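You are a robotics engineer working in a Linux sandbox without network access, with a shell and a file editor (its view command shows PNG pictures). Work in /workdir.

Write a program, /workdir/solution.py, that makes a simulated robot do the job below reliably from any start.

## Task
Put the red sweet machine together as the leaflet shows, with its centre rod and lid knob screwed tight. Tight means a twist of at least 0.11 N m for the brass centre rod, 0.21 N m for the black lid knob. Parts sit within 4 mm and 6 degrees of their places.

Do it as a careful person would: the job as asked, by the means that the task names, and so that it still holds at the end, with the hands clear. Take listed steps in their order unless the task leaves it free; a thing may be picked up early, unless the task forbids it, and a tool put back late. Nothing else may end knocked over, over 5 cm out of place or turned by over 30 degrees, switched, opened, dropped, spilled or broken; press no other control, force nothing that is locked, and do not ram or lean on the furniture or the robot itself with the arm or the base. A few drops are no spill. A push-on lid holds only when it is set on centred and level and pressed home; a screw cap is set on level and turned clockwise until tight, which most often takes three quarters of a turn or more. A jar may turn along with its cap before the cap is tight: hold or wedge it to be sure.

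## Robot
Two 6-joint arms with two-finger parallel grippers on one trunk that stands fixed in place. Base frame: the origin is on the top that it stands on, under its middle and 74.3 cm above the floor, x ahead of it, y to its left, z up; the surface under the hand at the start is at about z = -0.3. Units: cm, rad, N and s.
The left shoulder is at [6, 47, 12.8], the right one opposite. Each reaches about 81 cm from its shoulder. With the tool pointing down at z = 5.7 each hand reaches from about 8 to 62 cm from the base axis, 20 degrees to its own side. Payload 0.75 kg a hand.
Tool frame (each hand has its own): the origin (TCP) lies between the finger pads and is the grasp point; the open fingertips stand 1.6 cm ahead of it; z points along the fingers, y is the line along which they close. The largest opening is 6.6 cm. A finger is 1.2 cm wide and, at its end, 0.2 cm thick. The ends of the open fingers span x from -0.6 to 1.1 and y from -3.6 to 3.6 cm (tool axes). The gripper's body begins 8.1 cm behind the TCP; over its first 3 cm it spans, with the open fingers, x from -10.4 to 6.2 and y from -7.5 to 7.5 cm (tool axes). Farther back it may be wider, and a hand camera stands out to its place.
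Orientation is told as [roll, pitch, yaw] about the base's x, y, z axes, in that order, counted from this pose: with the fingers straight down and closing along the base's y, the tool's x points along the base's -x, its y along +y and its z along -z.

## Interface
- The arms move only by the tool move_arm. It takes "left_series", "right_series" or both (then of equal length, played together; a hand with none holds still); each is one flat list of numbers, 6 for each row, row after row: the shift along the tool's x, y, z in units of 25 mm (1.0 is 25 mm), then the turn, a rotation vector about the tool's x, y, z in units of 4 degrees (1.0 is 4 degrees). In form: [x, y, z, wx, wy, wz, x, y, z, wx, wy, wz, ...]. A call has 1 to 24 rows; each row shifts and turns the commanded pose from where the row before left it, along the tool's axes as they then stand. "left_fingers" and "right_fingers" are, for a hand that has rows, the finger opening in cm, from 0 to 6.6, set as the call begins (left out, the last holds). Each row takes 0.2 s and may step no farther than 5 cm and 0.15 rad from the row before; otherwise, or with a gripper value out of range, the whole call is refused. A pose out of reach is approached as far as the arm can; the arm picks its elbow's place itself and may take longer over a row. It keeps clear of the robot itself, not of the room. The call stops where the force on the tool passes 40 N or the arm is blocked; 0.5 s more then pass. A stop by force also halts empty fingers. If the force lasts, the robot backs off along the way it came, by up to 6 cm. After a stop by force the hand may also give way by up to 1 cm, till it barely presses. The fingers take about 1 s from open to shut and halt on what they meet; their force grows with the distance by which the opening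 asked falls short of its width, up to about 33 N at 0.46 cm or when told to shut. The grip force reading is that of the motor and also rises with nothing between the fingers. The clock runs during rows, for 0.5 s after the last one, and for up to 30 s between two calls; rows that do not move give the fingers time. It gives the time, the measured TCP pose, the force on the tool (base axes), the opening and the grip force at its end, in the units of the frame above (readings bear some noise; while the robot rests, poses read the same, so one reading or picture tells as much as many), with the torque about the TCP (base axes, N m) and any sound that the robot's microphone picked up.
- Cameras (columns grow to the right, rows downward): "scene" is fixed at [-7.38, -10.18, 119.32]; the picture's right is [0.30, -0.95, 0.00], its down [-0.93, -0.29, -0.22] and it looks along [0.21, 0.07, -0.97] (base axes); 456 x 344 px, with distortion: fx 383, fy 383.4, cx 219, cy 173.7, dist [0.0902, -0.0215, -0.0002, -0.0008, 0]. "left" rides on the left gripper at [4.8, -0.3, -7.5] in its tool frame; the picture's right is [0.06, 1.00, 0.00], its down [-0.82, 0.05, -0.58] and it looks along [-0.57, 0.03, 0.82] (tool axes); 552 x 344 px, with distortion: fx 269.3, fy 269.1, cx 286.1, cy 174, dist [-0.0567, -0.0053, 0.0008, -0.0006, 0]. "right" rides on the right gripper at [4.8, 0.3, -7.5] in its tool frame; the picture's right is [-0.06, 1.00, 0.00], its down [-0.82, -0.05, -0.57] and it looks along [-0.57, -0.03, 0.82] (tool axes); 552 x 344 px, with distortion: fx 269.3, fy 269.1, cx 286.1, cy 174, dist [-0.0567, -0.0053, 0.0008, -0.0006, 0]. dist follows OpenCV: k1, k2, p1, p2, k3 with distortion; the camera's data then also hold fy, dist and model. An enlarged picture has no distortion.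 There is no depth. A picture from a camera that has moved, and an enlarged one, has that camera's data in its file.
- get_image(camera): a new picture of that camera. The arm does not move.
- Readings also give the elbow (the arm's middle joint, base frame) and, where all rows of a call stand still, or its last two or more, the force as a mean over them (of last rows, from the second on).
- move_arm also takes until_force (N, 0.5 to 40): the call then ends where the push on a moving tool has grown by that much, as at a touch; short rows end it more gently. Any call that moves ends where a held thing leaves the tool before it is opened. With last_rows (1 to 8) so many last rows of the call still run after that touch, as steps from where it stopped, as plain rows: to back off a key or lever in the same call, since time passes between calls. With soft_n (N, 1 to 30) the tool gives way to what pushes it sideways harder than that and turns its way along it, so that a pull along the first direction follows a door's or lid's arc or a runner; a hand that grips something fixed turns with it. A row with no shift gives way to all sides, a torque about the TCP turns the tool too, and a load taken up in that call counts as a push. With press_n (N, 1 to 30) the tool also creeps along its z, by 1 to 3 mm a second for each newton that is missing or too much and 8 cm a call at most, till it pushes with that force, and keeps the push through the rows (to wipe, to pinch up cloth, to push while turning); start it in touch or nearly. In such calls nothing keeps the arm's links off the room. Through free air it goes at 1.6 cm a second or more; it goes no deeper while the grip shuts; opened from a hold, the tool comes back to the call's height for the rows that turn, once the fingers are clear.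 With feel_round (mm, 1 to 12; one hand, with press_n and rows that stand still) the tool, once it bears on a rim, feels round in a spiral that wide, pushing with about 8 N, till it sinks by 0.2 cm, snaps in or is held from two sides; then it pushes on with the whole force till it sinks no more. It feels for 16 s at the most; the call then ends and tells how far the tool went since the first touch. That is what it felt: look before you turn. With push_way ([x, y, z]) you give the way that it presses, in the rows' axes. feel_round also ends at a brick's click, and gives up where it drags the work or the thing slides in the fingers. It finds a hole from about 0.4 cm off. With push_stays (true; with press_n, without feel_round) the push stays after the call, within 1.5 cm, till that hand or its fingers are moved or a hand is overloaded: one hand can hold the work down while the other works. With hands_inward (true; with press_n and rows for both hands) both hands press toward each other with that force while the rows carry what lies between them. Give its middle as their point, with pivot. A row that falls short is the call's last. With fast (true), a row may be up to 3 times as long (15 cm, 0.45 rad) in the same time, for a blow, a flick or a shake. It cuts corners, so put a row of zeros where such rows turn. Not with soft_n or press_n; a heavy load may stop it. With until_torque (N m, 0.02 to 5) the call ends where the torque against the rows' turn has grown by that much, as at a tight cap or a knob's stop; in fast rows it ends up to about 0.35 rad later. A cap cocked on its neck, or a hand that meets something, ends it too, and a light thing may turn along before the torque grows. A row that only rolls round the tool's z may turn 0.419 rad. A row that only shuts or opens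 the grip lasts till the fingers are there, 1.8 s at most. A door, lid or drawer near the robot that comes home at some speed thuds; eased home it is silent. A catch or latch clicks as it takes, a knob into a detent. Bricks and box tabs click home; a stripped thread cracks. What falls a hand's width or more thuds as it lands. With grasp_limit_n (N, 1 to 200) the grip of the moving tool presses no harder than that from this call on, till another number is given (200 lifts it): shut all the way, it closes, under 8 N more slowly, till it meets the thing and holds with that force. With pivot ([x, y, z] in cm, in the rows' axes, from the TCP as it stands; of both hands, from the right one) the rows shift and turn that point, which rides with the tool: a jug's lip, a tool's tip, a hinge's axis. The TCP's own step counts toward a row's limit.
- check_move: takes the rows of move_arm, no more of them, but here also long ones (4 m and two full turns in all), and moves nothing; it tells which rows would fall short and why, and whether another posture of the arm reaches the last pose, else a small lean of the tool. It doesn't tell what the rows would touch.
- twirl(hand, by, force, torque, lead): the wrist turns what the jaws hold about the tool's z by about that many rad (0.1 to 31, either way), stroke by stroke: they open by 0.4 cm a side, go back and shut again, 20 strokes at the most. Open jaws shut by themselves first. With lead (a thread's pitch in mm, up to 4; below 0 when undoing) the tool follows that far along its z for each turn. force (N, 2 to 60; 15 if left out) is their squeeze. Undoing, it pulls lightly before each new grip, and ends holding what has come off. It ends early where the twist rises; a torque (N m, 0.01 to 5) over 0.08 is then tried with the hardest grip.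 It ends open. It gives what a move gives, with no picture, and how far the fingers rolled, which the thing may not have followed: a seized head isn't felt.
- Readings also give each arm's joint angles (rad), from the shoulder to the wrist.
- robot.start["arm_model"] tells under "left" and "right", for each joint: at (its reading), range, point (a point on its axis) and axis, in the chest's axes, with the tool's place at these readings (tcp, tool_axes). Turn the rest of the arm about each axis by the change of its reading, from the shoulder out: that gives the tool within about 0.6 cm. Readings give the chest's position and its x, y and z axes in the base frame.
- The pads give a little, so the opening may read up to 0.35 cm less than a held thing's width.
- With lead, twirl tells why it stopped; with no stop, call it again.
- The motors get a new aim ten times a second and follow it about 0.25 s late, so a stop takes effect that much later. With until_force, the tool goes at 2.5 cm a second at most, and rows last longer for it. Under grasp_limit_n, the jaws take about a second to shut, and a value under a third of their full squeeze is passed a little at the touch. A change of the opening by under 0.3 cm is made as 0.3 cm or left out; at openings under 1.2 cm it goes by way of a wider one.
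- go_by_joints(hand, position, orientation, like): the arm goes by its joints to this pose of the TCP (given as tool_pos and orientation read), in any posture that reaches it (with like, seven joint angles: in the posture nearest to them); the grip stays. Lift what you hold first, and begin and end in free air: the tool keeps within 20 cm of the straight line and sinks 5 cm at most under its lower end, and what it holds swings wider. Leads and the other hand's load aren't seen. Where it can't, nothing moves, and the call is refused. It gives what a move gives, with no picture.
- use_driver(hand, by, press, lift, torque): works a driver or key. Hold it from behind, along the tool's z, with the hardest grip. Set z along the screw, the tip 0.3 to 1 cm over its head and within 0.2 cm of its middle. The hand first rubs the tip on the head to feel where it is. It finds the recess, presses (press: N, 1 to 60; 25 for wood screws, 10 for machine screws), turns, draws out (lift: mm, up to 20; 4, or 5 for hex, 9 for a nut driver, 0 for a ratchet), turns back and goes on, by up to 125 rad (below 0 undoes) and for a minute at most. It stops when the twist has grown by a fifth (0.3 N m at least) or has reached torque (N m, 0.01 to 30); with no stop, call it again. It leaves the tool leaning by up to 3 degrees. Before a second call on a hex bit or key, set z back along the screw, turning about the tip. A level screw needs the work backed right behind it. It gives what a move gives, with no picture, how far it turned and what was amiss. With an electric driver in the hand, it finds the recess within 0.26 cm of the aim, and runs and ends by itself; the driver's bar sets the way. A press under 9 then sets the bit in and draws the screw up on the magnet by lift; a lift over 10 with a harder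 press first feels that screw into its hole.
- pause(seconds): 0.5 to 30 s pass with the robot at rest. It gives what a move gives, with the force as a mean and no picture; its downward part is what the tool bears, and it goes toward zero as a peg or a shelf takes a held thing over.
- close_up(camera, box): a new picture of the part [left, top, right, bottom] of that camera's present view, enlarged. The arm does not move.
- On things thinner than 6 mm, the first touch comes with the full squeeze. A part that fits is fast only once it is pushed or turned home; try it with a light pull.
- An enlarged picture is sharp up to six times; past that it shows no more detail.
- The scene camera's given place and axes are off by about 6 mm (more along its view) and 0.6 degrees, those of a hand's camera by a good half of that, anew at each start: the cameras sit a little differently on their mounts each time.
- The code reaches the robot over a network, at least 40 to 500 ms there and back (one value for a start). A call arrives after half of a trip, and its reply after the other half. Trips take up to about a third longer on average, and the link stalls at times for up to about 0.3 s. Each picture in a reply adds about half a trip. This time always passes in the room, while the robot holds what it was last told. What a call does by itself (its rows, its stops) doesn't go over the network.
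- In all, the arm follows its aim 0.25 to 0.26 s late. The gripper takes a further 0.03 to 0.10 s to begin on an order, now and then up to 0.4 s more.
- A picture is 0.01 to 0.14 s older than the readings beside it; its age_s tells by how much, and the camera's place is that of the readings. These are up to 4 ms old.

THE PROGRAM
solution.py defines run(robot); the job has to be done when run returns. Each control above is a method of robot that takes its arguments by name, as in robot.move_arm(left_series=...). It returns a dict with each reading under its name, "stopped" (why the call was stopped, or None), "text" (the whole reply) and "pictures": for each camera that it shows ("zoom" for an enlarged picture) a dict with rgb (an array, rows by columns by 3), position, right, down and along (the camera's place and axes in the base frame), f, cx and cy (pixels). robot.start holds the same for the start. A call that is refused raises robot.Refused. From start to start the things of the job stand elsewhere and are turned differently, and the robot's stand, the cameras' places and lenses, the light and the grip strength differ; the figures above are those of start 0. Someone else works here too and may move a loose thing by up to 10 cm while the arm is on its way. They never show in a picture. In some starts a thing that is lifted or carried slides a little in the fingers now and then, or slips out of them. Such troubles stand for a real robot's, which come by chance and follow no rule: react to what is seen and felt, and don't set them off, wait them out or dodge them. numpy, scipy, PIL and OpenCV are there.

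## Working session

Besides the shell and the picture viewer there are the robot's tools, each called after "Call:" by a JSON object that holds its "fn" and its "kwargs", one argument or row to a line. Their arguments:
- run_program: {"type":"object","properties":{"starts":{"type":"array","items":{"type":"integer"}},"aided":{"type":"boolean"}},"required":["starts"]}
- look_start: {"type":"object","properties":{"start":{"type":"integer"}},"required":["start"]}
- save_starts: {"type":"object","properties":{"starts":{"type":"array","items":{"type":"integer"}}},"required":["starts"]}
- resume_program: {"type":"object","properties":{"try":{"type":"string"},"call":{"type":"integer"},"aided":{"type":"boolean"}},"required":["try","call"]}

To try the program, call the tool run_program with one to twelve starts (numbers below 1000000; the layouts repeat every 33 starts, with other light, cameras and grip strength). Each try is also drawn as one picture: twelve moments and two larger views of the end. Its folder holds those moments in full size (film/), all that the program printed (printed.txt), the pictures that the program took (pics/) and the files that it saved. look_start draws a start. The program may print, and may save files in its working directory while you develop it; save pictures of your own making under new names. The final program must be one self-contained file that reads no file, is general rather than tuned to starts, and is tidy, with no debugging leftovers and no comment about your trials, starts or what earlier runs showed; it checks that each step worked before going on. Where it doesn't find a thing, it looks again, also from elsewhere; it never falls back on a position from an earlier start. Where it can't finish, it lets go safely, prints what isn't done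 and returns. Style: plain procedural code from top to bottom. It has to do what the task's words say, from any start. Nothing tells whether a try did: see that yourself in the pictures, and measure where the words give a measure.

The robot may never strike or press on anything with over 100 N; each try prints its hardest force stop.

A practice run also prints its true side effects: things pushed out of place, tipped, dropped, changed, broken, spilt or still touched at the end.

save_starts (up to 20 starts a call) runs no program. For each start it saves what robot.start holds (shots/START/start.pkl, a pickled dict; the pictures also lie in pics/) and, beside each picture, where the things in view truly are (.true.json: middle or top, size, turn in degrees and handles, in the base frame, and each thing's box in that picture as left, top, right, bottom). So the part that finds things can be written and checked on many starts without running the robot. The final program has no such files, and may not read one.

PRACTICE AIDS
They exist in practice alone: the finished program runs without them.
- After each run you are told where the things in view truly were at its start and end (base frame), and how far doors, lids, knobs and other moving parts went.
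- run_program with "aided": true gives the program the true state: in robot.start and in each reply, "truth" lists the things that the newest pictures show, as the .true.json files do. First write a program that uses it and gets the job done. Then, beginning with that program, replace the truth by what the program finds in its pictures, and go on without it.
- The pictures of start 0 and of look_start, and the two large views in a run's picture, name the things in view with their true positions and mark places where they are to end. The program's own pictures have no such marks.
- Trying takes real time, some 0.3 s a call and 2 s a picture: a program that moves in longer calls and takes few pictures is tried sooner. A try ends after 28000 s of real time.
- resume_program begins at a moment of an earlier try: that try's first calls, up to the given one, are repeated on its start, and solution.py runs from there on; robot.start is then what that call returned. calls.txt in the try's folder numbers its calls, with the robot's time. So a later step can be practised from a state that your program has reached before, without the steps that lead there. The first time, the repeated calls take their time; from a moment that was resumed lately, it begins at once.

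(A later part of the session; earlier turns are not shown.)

Call:
{"fn": "run_program", "kwargs": {
  "starts": [82,85,86,87,89,90,91,92,93,94,95,96],
  "aided": true
}}

```text
start 82: the program ran to its end; ended at 3111 s after 1681 calls; force stops 0; side effects: none; picture: runs/036_start82/film.png
truly, at the start (base frame, cm): red sweet machine body middle [31.1, 9.4, 6.1], turned -79.0 degrees; grooved corner post middle [26.7, -9.4, 6.2], turned -67.0 degrees; grooved corner post middle [32.9, -6.8, 6.2], turned -67.0 degrees; grooved corner post middle [29.4, -15.8, 6.2], turned -67.0 degrees; grooved corner post middle [35.6, -13.2, 6.2], turned -67.0 degrees; yellow-edged window pane middle [8.5, 25.7, 5.3], turned -66.0 degrees; yellow-edged window pane middle [13.1, 27.7, 5.3], turned -66.0 degrees; yellow-edged window pane middle [18.0, 30.0, 5.3], turned -66.0 degrees; yellow-edged window pane middle [22.5, 32.0, 5.3], turned -66.0 degrees; coin plate middle [54.4, -14.7, 0.7], turned -140.0 degrees; white dispensing wheel middle [35.5, 29.1, 0.4], turned -97.0 degrees; blue stirrer middle [12.3, 9.0, -0.1], turned -11.0 degrees; square red lid middle [32.4, -32.0, 0.6], turned -140.0 degrees; brass centre rod middle [44.6, -4.5, 5.2], turned -69.0 degrees; black lid knob middle [47.9, 4.6, 0.1], turned 25.0 degrees; holed post rack middle [27.6, -12.8, 0.2], turned -67.0 degrees
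truly, at the end (base frame, cm): red sweet machine body middle [31.1, 9.4, 6.1], turned -79.0 degrees; grooved corner post middle [36.9, 15.8, 14.3], turned -169.0 degrees; grooved corner post middle [38.8, 5.6, 14.3], turned -79.0 degrees; grooved corner post middle [28.6, 3.6, 14.3], turned -78.0 degrees; grooved corner post middle [26.7, 13.8, 14.3], turned -79.0 degrees; yellow-edged window pane middle [27.6, 8.7, 15.2], turned -79.0 degrees; coin plate middle [24.5, 8.1, 6.9], turned -79.0 degrees; white dispensing wheel middle [32.8, 9.7, 9.1], turned 163.0 degrees; square red lid middle [32.8, 9.6, 21.3], turned -169.0 degrees; brass centre rod middle [32.7, 9.7, 17.8], turned -103.0 degrees; black lid knob middle [32.7, 9.7, 23.6], turned -13.0 degrees; slotted pane rack middle [15.5, 28.8, 0.5], turned -66.0 degrees
[400] Trying again: the rod has slid in the fingers
[549] The rod held a twist of 0.19 N m.
[638] Trying again: the post 4 has slid in the fingers
[1158] Trying again: the pane 4 doesn't go into its seat
[1264] Trying again: the pane 4 doesn't go into its seat
[1276] Trying again: the pane 4 has slid in the fingers
[1412] Trying again: the lid doesn't go into its seat
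[1428] Trying again: the lid has slid in the fingers
[1673] The knob held a twist of 0.31 N m.
[1680] The sweet machine is assembled.

start 85: the program ran to its end; ended at 2522 s after 1307 calls; force stops 0; side effects: none; picture: runs/036_start85/film.png
truly, at the start (base frame, cm): red sweet machine body middle [22.1, 12.3, 6.1], turned 89.0 degrees; grooved corner post middle [25.7, -15.1, 6.3], turned -100.0 degrees; grooved corner post middle [32.3, -16.3, 6.3], turned -100.0 degrees; grooved corner post middle [24.5, -22.0, 6.3], turned -100.0 degrees; grooved corner post middle [31.1, -23.2, 6.3], turned -100.0 degrees; yellow-edged window pane middle [23.9, 36.8, 5.3], turned -99.0 degrees; yellow-edged window pane middle [28.8, 35.9, 5.3], turned -99.0 degrees; yellow-edged window pane middle [34.2, 35.1, 5.3], turned -99.0 degrees; yellow-edged window pane middle [39.1, 34.2, 5.3], turned -99.0 degrees; coin plate middle [40.9, -24.5, 0.7], turned -50.0 degrees; white dispensing wheel middle [-1.2, 20.2, 0.5], turned 172.0 degrees; blue stirrer middle [40.0, 13.2, 0.0], turned -116.0 degrees; square red lid middle [32.4, -41.1, 0.7], turned -101.0 degrees; brass centre rod middle [32.1, -5.3, 5.3], turned -79.0 degrees; black lid knob middle [23.3, -0.8, 0.2], turned 113.0 degrees; holed post rack middle [24.6, -18.5, 0.3], turned -100.0 degrees
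truly, at the end (base frame, cm): red sweet machine body middle [22.1, 12.3, 6.1], turned 89.0 degrees; grooved corner post middle [15.3, 17.7, 14.4], turned -91.0 degrees; grooved corner post middle [15.1, 7.3, 14.4], turned -91.0 degrees; grooved corner post middle [25.4, 7.0, 14.4], turned -92.0 degrees; grooved corner post middle [25.7, 17.4, 14.4], turned -1.0 degrees; yellow-edged window pane middle [20.5, 17.5, 15.2], turned 179.0 degrees; yellow-edged window pane middle [20.2, 7.2, 15.2], turned -1.0 degrees; yellow-edged window pane middle [15.2, 12.4, 15.2], turned -91.0 degrees; coin plate middle [28.8, 12.1, 7.0], turned 89.0 degrees; blue stirrer middle [20.4, 12.3, 11.1], turned -91.0 degrees; square red lid middle [20.3, 12.2, 21.4], turned -91.0 degrees; brass centre rod middle [20.4, 12.3, 17.8], turned 142.0 degrees; black lid knob middle [20.4, 12.3, 23.7], turned 6.0 degrees; slotted pane rack middle [31.4, 35.5, 0.6], turned -99.0 degrees
[513] The rod held a twist of 0.18 N m.
[1037] Trying again: the lid isn't where it was
[1298] The knob held a twist of 0.34 N m.
[1306] The sweet machine is assembled.

start 86: the program ran to its end; ended at 2676 s after 1343 calls; force stops 0; side effects: none; picture: runs/036_start86/film.png
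truly, at the start (base frame, cm): red sweet machine body middle [26.0, 1.6, 6.6], turned -90.0 degrees; grooved corner post middle [41.2, -16.7, 6.8], turned -108.0 degrees; grooved corner post middle [47.6, -18.7, 6.8], turned -108.0 degrees; grooved corner post middle [39.1, -23.4, 6.8], turned -108.0 degrees; grooved corner post middle [45.4, -25.4, 6.8], turned -108.0 degrees; yellow-edged window pane middle [23.3, 31.0, 5.8], turned -87.0 degrees; yellow-edged window pane middle [28.3, 31.2, 5.8], turned -87.0 degrees; yellow-edged window pane middle [33.7, 31.5, 5.8], turned -87.0 degrees; yellow-edged window pane middle [38.7, 31.8, 5.8], turned -87.0 degrees; coin plate middle [2.7, -17.5, 1.2], turned -2.0 degrees; white dispensing wheel middle [10.7, 18.8, 1.0], turned -15.0 degrees; blue stirrer middle [28.6, 18.2, 0.5], turned -79.0 degrees; square red lid middle [36.8, -39.8, 1.2], turned -167.0 degrees; brass centre rod middle [39.6, -4.9, 5.8], turned -86.0 degrees; black lid knob middle [48.1, 1.7, 0.7], turned -119.0 degrees; holed post rack middle [39.6, -19.9, 0.8], turned -108.0 degrees
truly, at the end (base frame, cm): red sweet machine body middle [26.0, 1.6, 6.6], turned -90.0 degrees; grooved corner post middle [22.5, -3.6, 14.9], turned 89.0 degrees; grooved corner post middle [22.5, 6.8, 14.9], turned -90.0 degrees; grooved corner post middle [32.9, -3.5, 14.9], turned 180.0 degrees; yellow-edged window pane middle [32.9, 1.7, 15.7], turned 90.0 degrees; yellow-edged window pane middle [27.7, -3.5, 15.7], turned -180.0 degrees; yellow-edged window pane middle [27.6, 6.8, 15.7], turned 180.0 degrees; yellow-edged window pane middle [22.5, 1.6, 15.7], turned 90.0 degrees; coin plate middle [19.3, 1.6, 7.5], turned -90.0 degrees; white dispensing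 wheel middle [27.8, 1.7, 9.7], turned 150.0 degrees; blue stirrer middle [27.7, 1.7, 11.6], turned 180.0 degrees; square red lid middle [27.6, 1.5, 21.9], turned 180.0 degrees; brass centre rod middle [27.7, 1.6, 18.3], turned -33.0 degrees; black lid knob middle [27.7, 1.6, 24.2], turned 176.0 degrees; slotted pane rack middle [30.9, 31.4, 1.1], turned -87.0 degrees
[506] The rod held a twist of 0.22 N m.
[1071] Trying again: the lid isn't where it was
[1119] Trying again: the lid has slid in the fingers
[1335] The knob held a twist of 0.32 N m.
[1342] The sweet machine is assembled.

start 87: the program ran to its end; ended at 2776 s after 1422 calls; force stops 0; side effects: none; picture: runs/036_start87/film.png
truly, at the start (base frame, cm): red sweet machine body middle [23.5, 5.2, 6.1], turned -108.0 degrees; grooved corner post middle [36.6, -19.6, 6.2], turned -107.0 degrees; grooved corner post middle [43.0, -21.6, 6.2], turned -107.0 degrees; grooved corner post middle [34.5, -26.3, 6.2], turned -107.0 degrees; grooved corner post middle [40.9, -28.3, 6.2], turned -107.0 degrees; yellow-edged window pane middle [23.0, 34.9, 5.3], turned -115.0 degrees; yellow-edged window pane middle [27.5, 32.8, 5.3], turned -115.0 degrees; yellow-edged window pane middle [32.4, 30.5, 5.3], turned -115.0 degrees; yellow-edged window pane middle [37.0, 28.4, 5.3], turned -115.0 degrees; coin plate middle [20.0, -18.0, 0.7], turned 101.0 degrees; white dispensing wheel middle [50.5, 24.8, 0.4], turned -28.0 degrees; blue stirrer middle [45.4, 8.6, -0.1], turned 157.0 degrees; square red lid middle [36.1, -42.4, 0.6], turned -176.0 degrees; brass centre rod middle [48.9, -5.1, 5.2], turned -94.0 degrees; black lid knob middle [37.4, -10.3, 0.1], turned -79.0 degrees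; holed post rack middle [35.1, -22.8, 0.2], turned -107.0 degrees
truly, at the end (base frame, cm): red sweet machine body middle [23.5, 5.2, 6.1], turned -108.0 degrees; grooved corner post middle [21.9, 11.3, 14.3], turned -108.0 degrees; grooved corner post middle [28.5, -1.9, 14.3], turned 161.0 degrees; grooved corner post middle [31.7, 7.9, 14.3], turned -109.0 degrees; grooved corner post middle [18.6, 1.4, 14.3], turned 160.0 degrees; yellow-edged window pane middle [30.1, 3.0, 15.2], turned 71.0 degrees; yellow-edged window pane middle [26.9, 9.6, 15.2], turned 161.0 degrees; yellow-edged window pane middle [20.3, 6.4, 15.2], turned 71.0 degrees; yellow-edged window pane middle [23.5, -0.3, 15.2], turned 161.0 degrees; coin plate middle [17.2, 7.4, 7.0], turned -108.0 degrees; white dispensing wheel middle [25.1, 4.7, 9.1], turned 135.0 degrees; blue stirrer middle [25.1, 4.6, 11.0], turned -18.0 degrees; square red lid middle [25.2, 4.7, 21.3], turned 71.0 degrees; brass centre rod middle [25.1, 4.7, 17.8], turned -123.0 degrees; black lid knob middle [25.1, 4.7, 23.6], turned 94.0 degrees; slotted pane rack middle [29.9, 31.7, 0.5], turned -115.0 degrees
[355] Trying again: the rod has slid in the fingers
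[523] The rod held a twist of 0.19 N m.
[855] Trying again: the pane 2 has slid in the fingers
[1159] Trying again: the lid doesn't go into its seat
[1173] Trying again: the lid has slid in the fingers
[1187] Trying again: the lid has slid in the fingers
[1202] Trying again: a straight move of the right hand is out of reach
[1414] The knob held a twist of 0.33 N m.
[1421] The sweet machine is assembled.

start 89: the program ran to its end; ended at 2547 s after 1396 calls; force stops 0; side effects: none; picture: runs/036_start89/film.png
truly, at the start (base frame, cm): red sweet machine body middle [26.1, 2.4, 6.2], turned -96.0 degrees; grooved corner post middle [28.9, -19.9, 6.3], turned -79.0 degrees; grooved corner post middle [35.5, -18.7, 6.3], turned -79.0 degrees; grooved corner post middle [30.2, -26.8, 6.3], turned -79.0 degrees; grooved corner post middle [36.8, -25.6, 6.3], turned -79.0 degrees; yellow-edged window pane middle [26.6, 32.6, 5.4], turned -86.0 degrees; yellow-edged window pane middle [31.6, 32.9, 5.4], turned -86.0 degrees; yellow-edged window pane middle [37.0, 33.3, 5.4], turned -86.0 degrees; yellow-edged window pane middle [42.0, 33.6, 5.4], turned -86.0 degrees; coin plate middle [47.6, -19.1, 0.8], turned 117.0 degrees; white dispensing wheel middle [24.7, 17.2, 0.5], turned -98.0 degrees; blue stirrer middle [41.1, 20.1, 0.0], turned -100.0 degrees; square red lid middle [40.8, -43.7, 0.7], turned 91.0 degrees; brass centre rod middle [39.7, -5.8, 5.3], turned -55.0 degrees; black lid knob middle [21.0, -11.3, 0.2], turned 36.0 degrees; holed post rack middle [29.0, -23.5, 0.3], turned -79.0 degrees
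truly, at the end (base frame, cm): red sweet machine body middle [26.1, 2.4, 6.2], turned -96.0 degrees; grooved corner post middle [22.2, -2.5, 14.4], turned 174.0 degrees; grooved corner post middle [23.2, 7.9, 14.4], turned -96.0 degrees; grooved corner post middle [32.5, -3.5, 14.4], turned 174.0 degrees; yellow-edged window pane middle [27.3, -3.0, 15.3], turned -5.0 degrees; yellow-edged window pane middle [33.0, 1.7, 15.3], turned 84.0 degrees; yellow-edged window pane middle [22.7, 2.7, 15.3], turned 84.0 degrees; yellow-edged window pane middle [28.4, 7.4, 15.3], turned 174.0 degrees; coin plate middle [19.5, 3.0, 7.0], turned -96.0 degrees; white dispensing wheel middle [27.8, 2.2, 9.2], turned 139.0 degrees; blue stirrer middle [27.9, 2.2, 11.1], turned -96.0 degrees; square red lid middle [27.9, 2.2, 21.4], turned 175.0 degrees; brass centre rod middle [27.8, 2.2, 17.8], turned -29.0 degrees; black lid knob middle [27.8, 2.2, 23.7], turned -43.0 degrees; slotted pane rack middle [34.2, 33.1, 0.6], turned -86.0 degrees; holed post rack middle [29.0, -23.5, 0.3], turned -79.0 degrees
[200] Trying again: the coin plate has slid in the fingers
[533] The rod held a twist of 0.18 N m.
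[957] Trying again: the pane 3 has slid in the fingers
[1161] Trying again: the lid isn't in its place
[1388] The knob held a twist of 0.28 N m.
[1395] The sweet machine is assembled.

start 90: the program ran to its end; ended at 2220 s after 1120 calls; force stops 0; side effects: none; picture: runs/036_start90/film.png
truly, at the start (base frame, cm): red sweet machine body middle [20.7, -2.9, 6.4], turned 84.0 degrees; grooved corner post middle [32.0, -15.5, 6.5], turned -88.0 degrees; grooved corner post middle [38.7, -15.3, 6.5], turned -88.0 degrees; grooved corner post middle [32.2, -22.5, 6.5], turned -88.0 degrees; grooved corner post middle [38.9, -22.3, 6.5], turned -88.0 degrees; yellow-edged window pane middle [14.9, 29.2, 5.6], turned -92.0 degrees; yellow-edged window pane middle [19.9, 29.1, 5.6], turned -92.0 degrees; yellow-edged window pane middle [25.3, 28.9, 5.6], turned -92.0 degrees; yellow-edged window pane middle [30.3, 28.7, 5.6], turned -92.0 degrees; coin plate middle [22.1, -35.2, 1.0], turned -130.0 degrees; white dispensing wheel middle [32.9, 14.2, 0.7], turned -101.0 degrees; blue stirrer middle [43.9, -1.4, 0.2], turned 17.0 degrees; square red lid middle [42.2, -36.2, 0.9], turned -43.0 degrees; brass centre rod middle [45.9, -8.6, 5.5], turned -109.0 degrees; black lid knob middle [41.9, 21.6, 0.4], turned 92.0 degrees; holed post rack middle [31.6, -19.0, 0.5], turned -88.0 degrees
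truly, at the end (base frame, cm): red sweet machine body middle [20.7, -2.9, 6.4], turned 84.0 degrees; grooved corner post middle [23.7, -8.4, 14.6], turned -95.0 degrees; grooved corner post middle [24.7, 2.0, 14.6], turned -96.0 degrees; grooved corner post middle [14.4, 3.0, 14.6], turned -96.0 degrees; grooved corner post middle [13.3, -7.4, 14.6], turned -96.0 degrees; yellow-edged window pane middle [24.2, -3.2, 15.5], turned -96.0 degrees; yellow-edged window pane middle [18.5, -7.9, 15.5], turned -5.0 degrees; yellow-edged window pane middle [13.8, -2.1, 15.5], turned 84.0 degrees; yellow-edged window pane middle [19.6, 2.5, 15.5], turned 174.0 degrees; coin plate middle [27.4, -3.5, 7.2], turned 84.0 degrees; white dispensing wheel middle [19.0, -2.6, 9.4], turned -35.0 degrees; blue stirrer middle [19.1, -2.6, 11.3], turned 172.0 degrees; square red lid middle [19.0, -2.8, 21.6], turned -6.0 degrees; brass centre rod middle [19.1, -2.7, 18.1], turned -54.0 degrees; black lid knob middle [41.9, 21.6, 0.4], turned 92.0 degrees; slotted pane rack middle [22.4, 29.1, 0.8], turned -92.0 degrees
[226] Trying again: the wheel isn't where it was
[526] The rod held a twist of 0.30 N m.
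[1119] Trying again: no grasp brings a knob to its place
[1120] Trying again: no grasp brings a knob to its place
[1120] Trying again: no grasp brings a knob to its place
[1120] Trying again: no grasp brings a knob to its place
[1120] Trying again: no grasp brings a knob to its place
[1120] Trying again: no grasp brings a knob to its place
[1120] Trying again: no grasp brings a knob to its place
[1120] Trying again: no grasp brings a knob to its place
[1120] Trying again: no grasp brings a knob to its place
[1120] Trying again: no grasp brings a knob to its place
[1120] Stopped because no grasp brings a knob to its place. Not done: knob.

start 91: the program ran to its end; ended at 2568 s after 1399 calls; force stops 0; side effects: none; picture: runs/036_start91/film.png
truly, at the start (base frame, cm): red sweet machine body middle [24.8, 1.3, 6.5], turned 5.0 degrees; grooved corner post middle [31.1, -12.8, 6.7], turned -88.0 degrees; grooved corner post middle [37.8, -12.5, 6.7], turned -88.0 degrees; grooved corner post middle [31.4, -19.8, 6.7], turned -88.0 degrees; grooved corner post middle [38.1, -19.5, 6.7], turned -88.0 degrees; yellow-edged window pane middle [20.7, 32.5, 5.7], turned -71.0 degrees; yellow-edged window pane middle [25.4, 34.1, 5.7], turned -71.0 degrees; yellow-edged window pane middle [30.5, 35.8, 5.7], turned -71.0 degrees; yellow-edged window pane middle [35.2, 37.4, 5.7], turned -71.0 degrees; coin plate middle [51.8, -25.7, 1.1], turned 6.0 degrees; white dispensing wheel middle [29.8, 17.7, 0.9], turned -103.0 degrees; blue stirrer middle [42.6, 11.4, 0.4], turned 163.0 degrees; square red lid middle [26.3, -40.9, 1.1], turned -71.0 degrees; brass centre rod middle [40.5, 0.0, 5.7], turned -93.0 degrees; black lid knob middle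 [9.5, 16.1, 0.6], turned 106.0 degrees; holed post rack middle [30.8, -16.3, 0.7], turned -88.0 degrees
truly, at the end (base frame, cm): red sweet machine body middle [24.8, 1.3, 6.5], turned 5.0 degrees; grooved corner post middle [30.2, -1.8, 14.8], turned -175.0 degrees; grooved corner post middle [29.4, 8.6, 14.8], turned -85.0 degrees; grooved corner post middle [19.0, 7.7, 14.8], turned -85.0 degrees; grooved corner post middle [19.9, -2.7, 14.8], turned -176.0 degrees; yellow-edged window pane middle [19.5, 2.5, 15.6], turned 95.0 degrees; yellow-edged window pane middle [29.8, 3.4, 15.6], turned 95.0 degrees; yellow-edged window pane middle [24.2, 8.2, 15.6], turned -175.0 degrees; yellow-edged window pane middle [25.1, -2.3, 15.6], turned 5.0 degrees; white dispensing wheel middle [24.6, 3.0, 9.6], turned -118.0 degrees; blue stirrer middle [24.6, 3.0, 11.5], turned 5.0 degrees; square red lid middle [24.6, 2.9, 21.8], turned -85.0 degrees; brass centre rod middle [24.6, 3.0, 18.2], turned 177.0 degrees; black lid knob middle [24.6, 3.0, 24.1], turned 98.0 degrees; slotted pane rack middle [27.9, 35.0, 1.0], turned -71.0 degrees
[486] The rod held a twist of 0.18 N m.
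[1094] Trying again: the lid doesn't go into its seat
[1163] Trying again: the lid doesn't go into its seat
[1176] Trying again: the lid has slid in the fingers
[1391] The knob held a twist of 0.29 N m.
[1398] The sweet machine is assembled.

start 92: the program ran to its end; ended at 2542 s after 1299 calls; force stops 0; side effects: none; picture: runs/036_start92/film.png
truly, at the start (base frame, cm): red sweet machine body middle [26.7, 4.8, 6.0], turned -94.0 degrees; grooved corner post middle [13.6, -12.9, 6.1], turned -95.0 degrees; grooved corner post middle [20.2, -13.5, 6.1], turned -95.0 degrees; grooved corner post middle [12.9, -19.9, 6.1], turned -95.0 degrees; grooved corner post middle [19.6, -20.5, 6.1], turned -95.0 degrees; yellow-edged window pane middle [20.4, 35.4, 5.2], turned -106.0 degrees; yellow-edged window pane middle [25.2, 34.0, 5.2], turned -106.0 degrees; yellow-edged window pane middle [30.4, 32.5, 5.2], turned -106.0 degrees; yellow-edged window pane middle [35.2, 31.1, 5.2], turned -106.0 degrees; coin plate middle [42.1, -1.6, 0.6], turned 146.0 degrees; white dispensing wheel middle [18.6, 19.2, 0.3], turned -98.0 degrees; blue stirrer middle [4.7, 14.3, -0.2], turned -49.0 degrees; square red lid middle [33.6, -23.7, 0.5], turned 159.0 degrees; brass centre rod middle [28.5, -10.0, 5.1], turned -72.0 degrees; black lid knob middle [-2.3, -25.2, 0.0], turned -13.0 degrees; sweet machine leaflet middle [57.6, 12.3, 12.4], turned -94.0 degrees
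truly, at the end (base frame, cm): red sweet machine body middle [26.7, 4.9, 6.0], turned -94.0 degrees; grooved corner post middle [34.0, 9.5, 14.2], turned -94.0 degrees; grooved corner post middle [23.7, 10.3, 14.2], turned -94.0 degrees; grooved corner post middle [22.8, 0.0, 14.2], turned 176.0 degrees; yellow-edged window pane middle [23.2, 5.2, 15.1], turned 85.0 degrees; yellow-edged window pane middle [28.8, 9.9, 15.1], turned 175.0 degrees; yellow-edged window pane middle [33.6, 4.3, 15.1], turned 86.0 degrees; yellow-edged window pane middle [28.0, -0.5, 15.1], turned -5.0 degrees; coin plate middle [20.0, 5.4, 6.9], turned -94.0 degrees; white dispensing wheel middle [28.4, 4.8, 9.0], turned 144.0 degrees; square red lid middle [28.4, 4.6, 21.2], turned -5.0 degrees; brass centre rod middle [28.4, 4.7, 17.7], turned -129.0 degrees; black lid knob middle [28.4, 4.7, 23.5], turned 126.0 degrees; slotted pane rack middle [27.8, 33.3, 0.4], turned -106.0 degrees
[515] The rod held a twist of 0.20 N m.
[1291] The knob held a twist of 0.35 N m.
[1298] The sweet machine is assembled.

start 93: the program ran to its end; ended at 2627 s after 1279 calls; force stops 0; side effects: none; picture: runs/036_start93/film.png
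truly, at the start (base frame, cm): red sweet machine body middle [32.0, 0.4, 5.9], turned -90.0 degrees; grooved corner post middle [24.7, -17.8, 6.1], turned -77.0 degrees; grooved corner post middle [31.2, -16.3, 6.1], turned -77.0 degrees; grooved corner post middle [26.3, -24.7, 6.1], turned -77.0 degrees; grooved corner post middle [32.8, -23.1, 6.1], turned -77.0 degrees; yellow-edged window pane middle [27.8, 31.2, 5.1], turned -91.0 degrees; yellow-edged window pane middle [32.8, 31.1, 5.1], turned -91.0 degrees; yellow-edged window pane middle [38.2, 31.0, 5.1], turned -91.0 degrees; yellow-edged window pane middle [43.2, 30.9, 5.1], turned -91.0 degrees; coin plate middle [48.8, -39.9, 0.5], turned 79.0 degrees; white dispensing wheel middle [34.3, 17.9, 0.3], turned -98.0 degrees; blue stirrer middle [10.6, 9.4, -0.2], turned -103.0 degrees; square red lid middle [25.6, -46.1, 0.5], turned 38.0 degrees; brass centre rod middle [48.3, -5.3, 5.1], turned -113.0 degrees; black lid knob middle [40.8, -26.1, 0.0], turned 85.0 degrees; slotted pane rack middle [35.5, 31.0, 0.4], turned -91.0 degrees
truly, at the end (base frame, cm): red sweet machine body middle [32.0, 0.4, 5.9], turned -90.0 degrees; grooved corner post middle [39.0, 5.5, 14.2], turned -90.0 degrees; grooved corner post middle [28.5, -4.8, 14.2], turned 90.0 degrees; grooved corner post middle [38.9, -4.8, 14.2], turned -90.0 degrees; grooved corner post middle [28.6, 5.6, 14.2], turned -1.0 degrees; yellow-edged window pane middle [28.5, 0.4, 15.0], turned 90.0 degrees; yellow-edged window pane middle [33.8, -4.8, 15.0], turned 0.0 degrees; yellow-edged window pane middle [33.9, 5.5, 15.0], turned 180.0 degrees; yellow-edged window pane middle [38.9, 0.3, 15.0], turned 90.0 degrees; coin plate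 middle [25.3, 0.4, 6.8], turned -90.0 degrees; white dispensing wheel middle [33.7, 0.4, 9.0], turned 151.0 degrees; blue stirrer middle [33.8, 0.4, 10.9], turned -90.0 degrees; square red lid middle [25.6, -46.1, 0.5], turned 38.0 degrees; brass centre rod middle [33.7, 0.4, 17.6], turned -73.0 degrees; black lid knob middle [40.8, -26.1, 0.0], turned 85.0 degrees; slotted pane rack middle [35.5, 31.1, 0.4], turned -91.0 degrees
[538] The rod held a twist of 0.17 N m.
[1109] Trying again: the right arm stopped: it fell short of its aim
[1128] Trying again: the right arm stopped: it fell short of its aim
[1146] Trying again: the right arm stopped: it fell short of its aim
[1166] Trying again: the right arm stopped: it fell short of its aim
[1185] Trying again: the right arm stopped: it fell short of its aim
[1203] Trying again: the right arm stopped: it fell short of its aim
[1221] Trying again: the right arm stopped: it fell short of its aim
[1240] Trying again: the right arm stopped: it fell short of its aim
[1258] Trying again: the right arm stopped: it fell short of its aim
[1276] Trying again: the right arm stopped: it fell short of its aim
[1276] Stopped because the right arm stopped: it fell short of its aim. Not done: lid, knob.

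start 94: the program ran to its end; ended at 2435 s after 1314 calls; force stops 0; side effects: none; picture: runs/036_start94/film.png
truly, at the start (base frame, cm): red sweet machine body middle [22.9, 5.2, 6.8], turned -84.0 degrees; grooved corner post middle [19.4, -17.0, 6.9], turned -103.0 degrees; grooved corner post middle [25.9, -18.5, 6.9], turned -103.0 degrees; grooved corner post middle [17.8, -23.8, 6.9], turned -103.0 degrees; grooved corner post middle [24.3, -25.3, 6.9], turned -103.0 degrees; yellow-edged window pane middle [12.0, 22.2, 6.0], turned -62.0 degrees; yellow-edged window pane middle [16.4, 24.6, 6.0], turned -62.0 degrees; yellow-edged window pane middle [21.2, 27.2, 6.0], turned -62.0 degrees; yellow-edged window pane middle [25.6, 29.5, 6.0], turned -62.0 degrees; coin plate middle [43.2, -15.1, 1.4], turned -83.0 degrees; white dispensing wheel middle [39.8, 10.0, 1.1], turned 152.0 degrees; blue stirrer middle [43.2, -1.9, 0.6], turned -79.0 degrees; square red lid middle [36.2, -41.2, 1.3], turned 48.0 degrees; brass centre rod middle [35.6, -8.5, 5.9], turned -65.0 degrees; black lid knob middle [33.1, -16.9, 0.8], turned -16.0 degrees; holed post rack middle [18.1, -20.3, 0.9], turned -103.0 degrees
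truly, at the end (base frame, cm): red sweet machine body middle [22.9, 5.2, 6.8], turned -84.0 degrees; grooved corner post middle [18.8, 10.0, 15.0], turned -84.0 degrees; grooved corner post middle [20.0, -0.3, 15.0], turned 95.0 degrees; yellow-edged window pane middle [19.4, 4.9, 15.9], turned -83.0 degrees; yellow-edged window pane middle [25.2, 0.2, 15.9], turned 7.0 degrees; coin plate middle [16.3, 4.5, 7.6], turned -84.0 degrees; white dispensing wheel middle [24.5, 5.4, 9.8], turned 35.0 degrees; blue stirrer middle [24.6, 5.3, 11.7], turned -84.0 degrees; square red lid middle [24.6, 5.3, 22.0], turned 96.0 degrees; brass centre rod middle [24.6, 5.4, 18.5], turned -98.0 degrees; black lid knob middle [24.6, 5.4, 24.3], turned -107.0 degrees; slotted pane rack middle [18.8, 25.9, 1.2], turned -62.0 degrees
[542] The rod held a twist of 0.28 N m.
[1306] The knob held a twist of 0.29 N m.
[1313] The sweet machine is assembled.

start 95: the program ran to its end; ended at 2454 s after 1318 calls; force stops 0; side effects: none; picture: runs/036_start95/film.png
truly, at the start (base frame, cm): red sweet machine body middle [29.5, 5.4, 6.4], turned -88.0 degrees; grooved corner post middle [33.6, -13.5, 6.5], turned -93.0 degrees; grooved corner post middle [40.3, -13.9, 6.5], turned -93.0 degrees; grooved corner post middle [33.2, -20.5, 6.5], turned -93.0 degrees; grooved corner post middle [39.9, -20.8, 6.5], turned -93.0 degrees; yellow-edged window pane middle [22.4, 33.4, 5.6], turned -74.0 degrees; yellow-edged window pane middle [27.2, 34.7, 5.6], turned -74.0 degrees; yellow-edged window pane middle [32.4, 36.2, 5.6], turned -74.0 degrees; yellow-edged window pane middle [37.2, 37.6, 5.6], turned -74.0 degrees; coin plate middle [46.6, -28.5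, 1.0], turned -133.0 degrees; white dispensing wheel middle [23.7, 19.7, 0.7], turned -84.0 degrees; blue stirrer middle [46.5, 11.6, 0.2], turned 84.0 degrees; square red lid middle [24.4, -34.6, 0.9], turned -126.0 degrees; brass centre rod middle [44.2, -0.9, 5.5], turned -74.0 degrees; black lid knob middle [31.7, -6.3, 0.4], turned -6.0 degrees; holed post rack middle [32.9, -16.9, 0.5], turned -93.0 degrees
truly, at the end (base frame, cm): red sweet machine body middle [29.5, 5.4, 6.4], turned -88.0 degrees; grooved corner post middle [36.2, 10.9, 14.6], turned -88.0 degrees; grooved corner post middle [25.8, 10.5, 14.6], turned -88.0 degrees; grooved corner post middle [26.2, 0.1, 14.6], turned -178.0 degrees; grooved corner post middle [36.6, 0.5, 14.6], turned 2.0 degrees; yellow-edged window pane middle [31.0, 10.7, 15.5], turned -178.0 degrees; yellow-edged window pane middle [26.0, 5.4, 15.5], turned 92.0 degrees; yellow-edged window pane middle [31.4, 0.3, 15.5], turned 2.0 degrees; yellow-edged window pane middle [36.3, 5.7, 15.5], turned 92.0 degrees; coin plate middle [22.8, 5.2, 7.2], turned -88.0 degrees; white dispensing wheel middle [31.2, 5.4, 9.4], turned 153.0 degrees; blue stirrer middle [31.1, 5.5, 11.3], turned 92.0 degrees; square red lid middle [31.2, 5.4, 21.6], turned 92.0 degrees; brass centre rod middle [31.2, 5.5, 18.0], turned -81.0 degrees; black lid knob middle [31.2, 5.5, 23.9], turned -93.0 degrees; slotted pane rack middle [29.6, 35.4, 0.8], turned -74.0 degrees
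[519] The rod held a twist of 0.29 N m.
[1310] The knob held a twist of 0.33 N m.
[1317] The sweet machine is assembled.

start 96: the program ran to its end; ended at 3375 s after 1861 calls; force stops 0; side effects: none; picture: runs/036_start96/film.png
truly, at the start (base frame, cm): red sweet machine body middle [30.6, -1.1, 6.5], turned -90.0 degrees; grooved corner post middle [35.5, -19.4, 6.6], turned -93.0 degrees; grooved corner post middle [42.2, -19.8, 6.6], turned -93.0 degrees; grooved corner post middle [35.1, -26.4, 6.6], turned -93.0 degrees; grooved corner post middle [41.8, -26.8, 6.6], turned -93.0 degrees; yellow-edged window pane middle [17.2, 28.9, 5.7], turned -97.0 degrees; yellow-edged window pane middle [22.1, 28.3, 5.7], turned -97.0 degrees; yellow-edged window pane middle [27.5, 27.6, 5.7], turned -97.0 degrees; yellow-edged window pane middle [32.4, 27.0, 5.7], turned -97.0 degrees; coin plate middle [16.8, -21.3, 1.1], turned -1.0 degrees; white dispensing wheel middle [46.1, 8.1, 0.8], turned -81.0 degrees; blue stirrer middle [26.9, 14.1, 0.3], turned -105.0 degrees; square red lid middle [27.7, -42.8, 1.0], turned 107.0 degrees; brass centre rod middle [35.1, -12.7, 5.6], turned -90.0 degrees; black lid knob middle [17.4, 8.1, 0.5], turned 14.0 degrees; holed post rack middle [34.8, -22.9, 0.6], turned -93.0 degrees
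truly, at the end (base frame, cm): red sweet machine body middle [30.6, -1.1, 6.5], turned -90.0 degrees; grooved corner post middle [27.1, 4.3, 14.8], turned -91.0 degrees; grooved corner post middle [27.0, -6.2, 14.7], turned 90.0 degrees; grooved corner post middle [37.4, -6.3, 14.7], turned 179.0 degrees; yellow-edged window pane middle [32.3, -6.2, 15.6], turned -1.0 degrees; yellow-edged window pane middle [37.4, -1.1, 15.6], turned 90.0 degrees; yellow-edged window pane middle [27.1, -1.0, 15.6], turned 89.0 degrees; coin plate middle [23.9, -1.0, 7.4], turned -90.0 degrees; white dispensing wheel middle [32.2, -1.1, 9.5], turned 151.0 degrees; square red lid middle [32.4, -1.1, 22.1], turned -2.0 degrees; brass centre rod middle [32.2, -1.1, 18.2], turned 19.0 degrees; black lid knob middle [32.2, -1.1, 24.4], turned -177.0 degrees; slotted pane rack middle [24.8, 27.9, 0.9], turned -97.0 degrees
[562] The rod held a twist of 0.26 N m.
[1043] The left arm goes on by relative steps: it found no way there; nothing moved
[1127] Trying again: the lid can't be made out in the fingers
[1191] Trying again: the lid doesn't go into its seat
[1257] Trying again: the lid doesn't go into its seat
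[1321] Trying again: the lid doesn't go into its seat
[1396] Trying again: the lid doesn't go into its seat
[1461] Trying again: the lid doesn't go into its seat
[1538] Trying again: the lid doesn't go into its seat
[1592] Trying again: the lid isn't in its place
[1627] Trying again: the lid isn't in its place
[1852] The knob held a twist of 0.52 N m.
[1860] The sweet machine is assembled.
```

```bash
cd /workdir; ls; ls dev; wc -l dev/s*.py
```

```text
dev
pics
runs
shots
solution.py
start0
a.py
aided.py
b.py
build.py
c1.py
cal_off.pkl
dbg.py
dr.py
ds.py
e1.py
e10.py
e11.py
e2.py
e3.py
e4.py
e5.py
e6.py
e7.py
e8.py
e9.py
e_lib.py
ed.py
f1.py
kin.py
lg.py
m1.py
m2.py
m3.py
m4.py
m5.py
m6.py
mem.sh
mem.txt
mock.py
mock.txt
mont.py
none.py
o1.txt
o2.txt
off.py
off7.py
old
p1.py
pn.py
posts.py
s1_geom.py
s2_plan.py
s3_motion.py
s4_vision.py
s5_calib.py
s6_find.py
s7_job.py
s8_screw.py
s9_main.py
sc.py
st.py
t1.py
t2.py
t3.py
t4.py
truth.py
v1.py
vis0.py
  323 dev/s1_geom.py
  267 dev/s2_plan.py
  207 dev/s3_motion.py
  335 dev/s4_vision.py
  134 dev/s5_calib.py
  237 dev/s6_find.py
  240 dev/s7_job.py
   92 dev/s8_screw.py
   69 dev/s9_main.py
    8 dev/sc.py
   11 dev/st.py
 1923 total
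```

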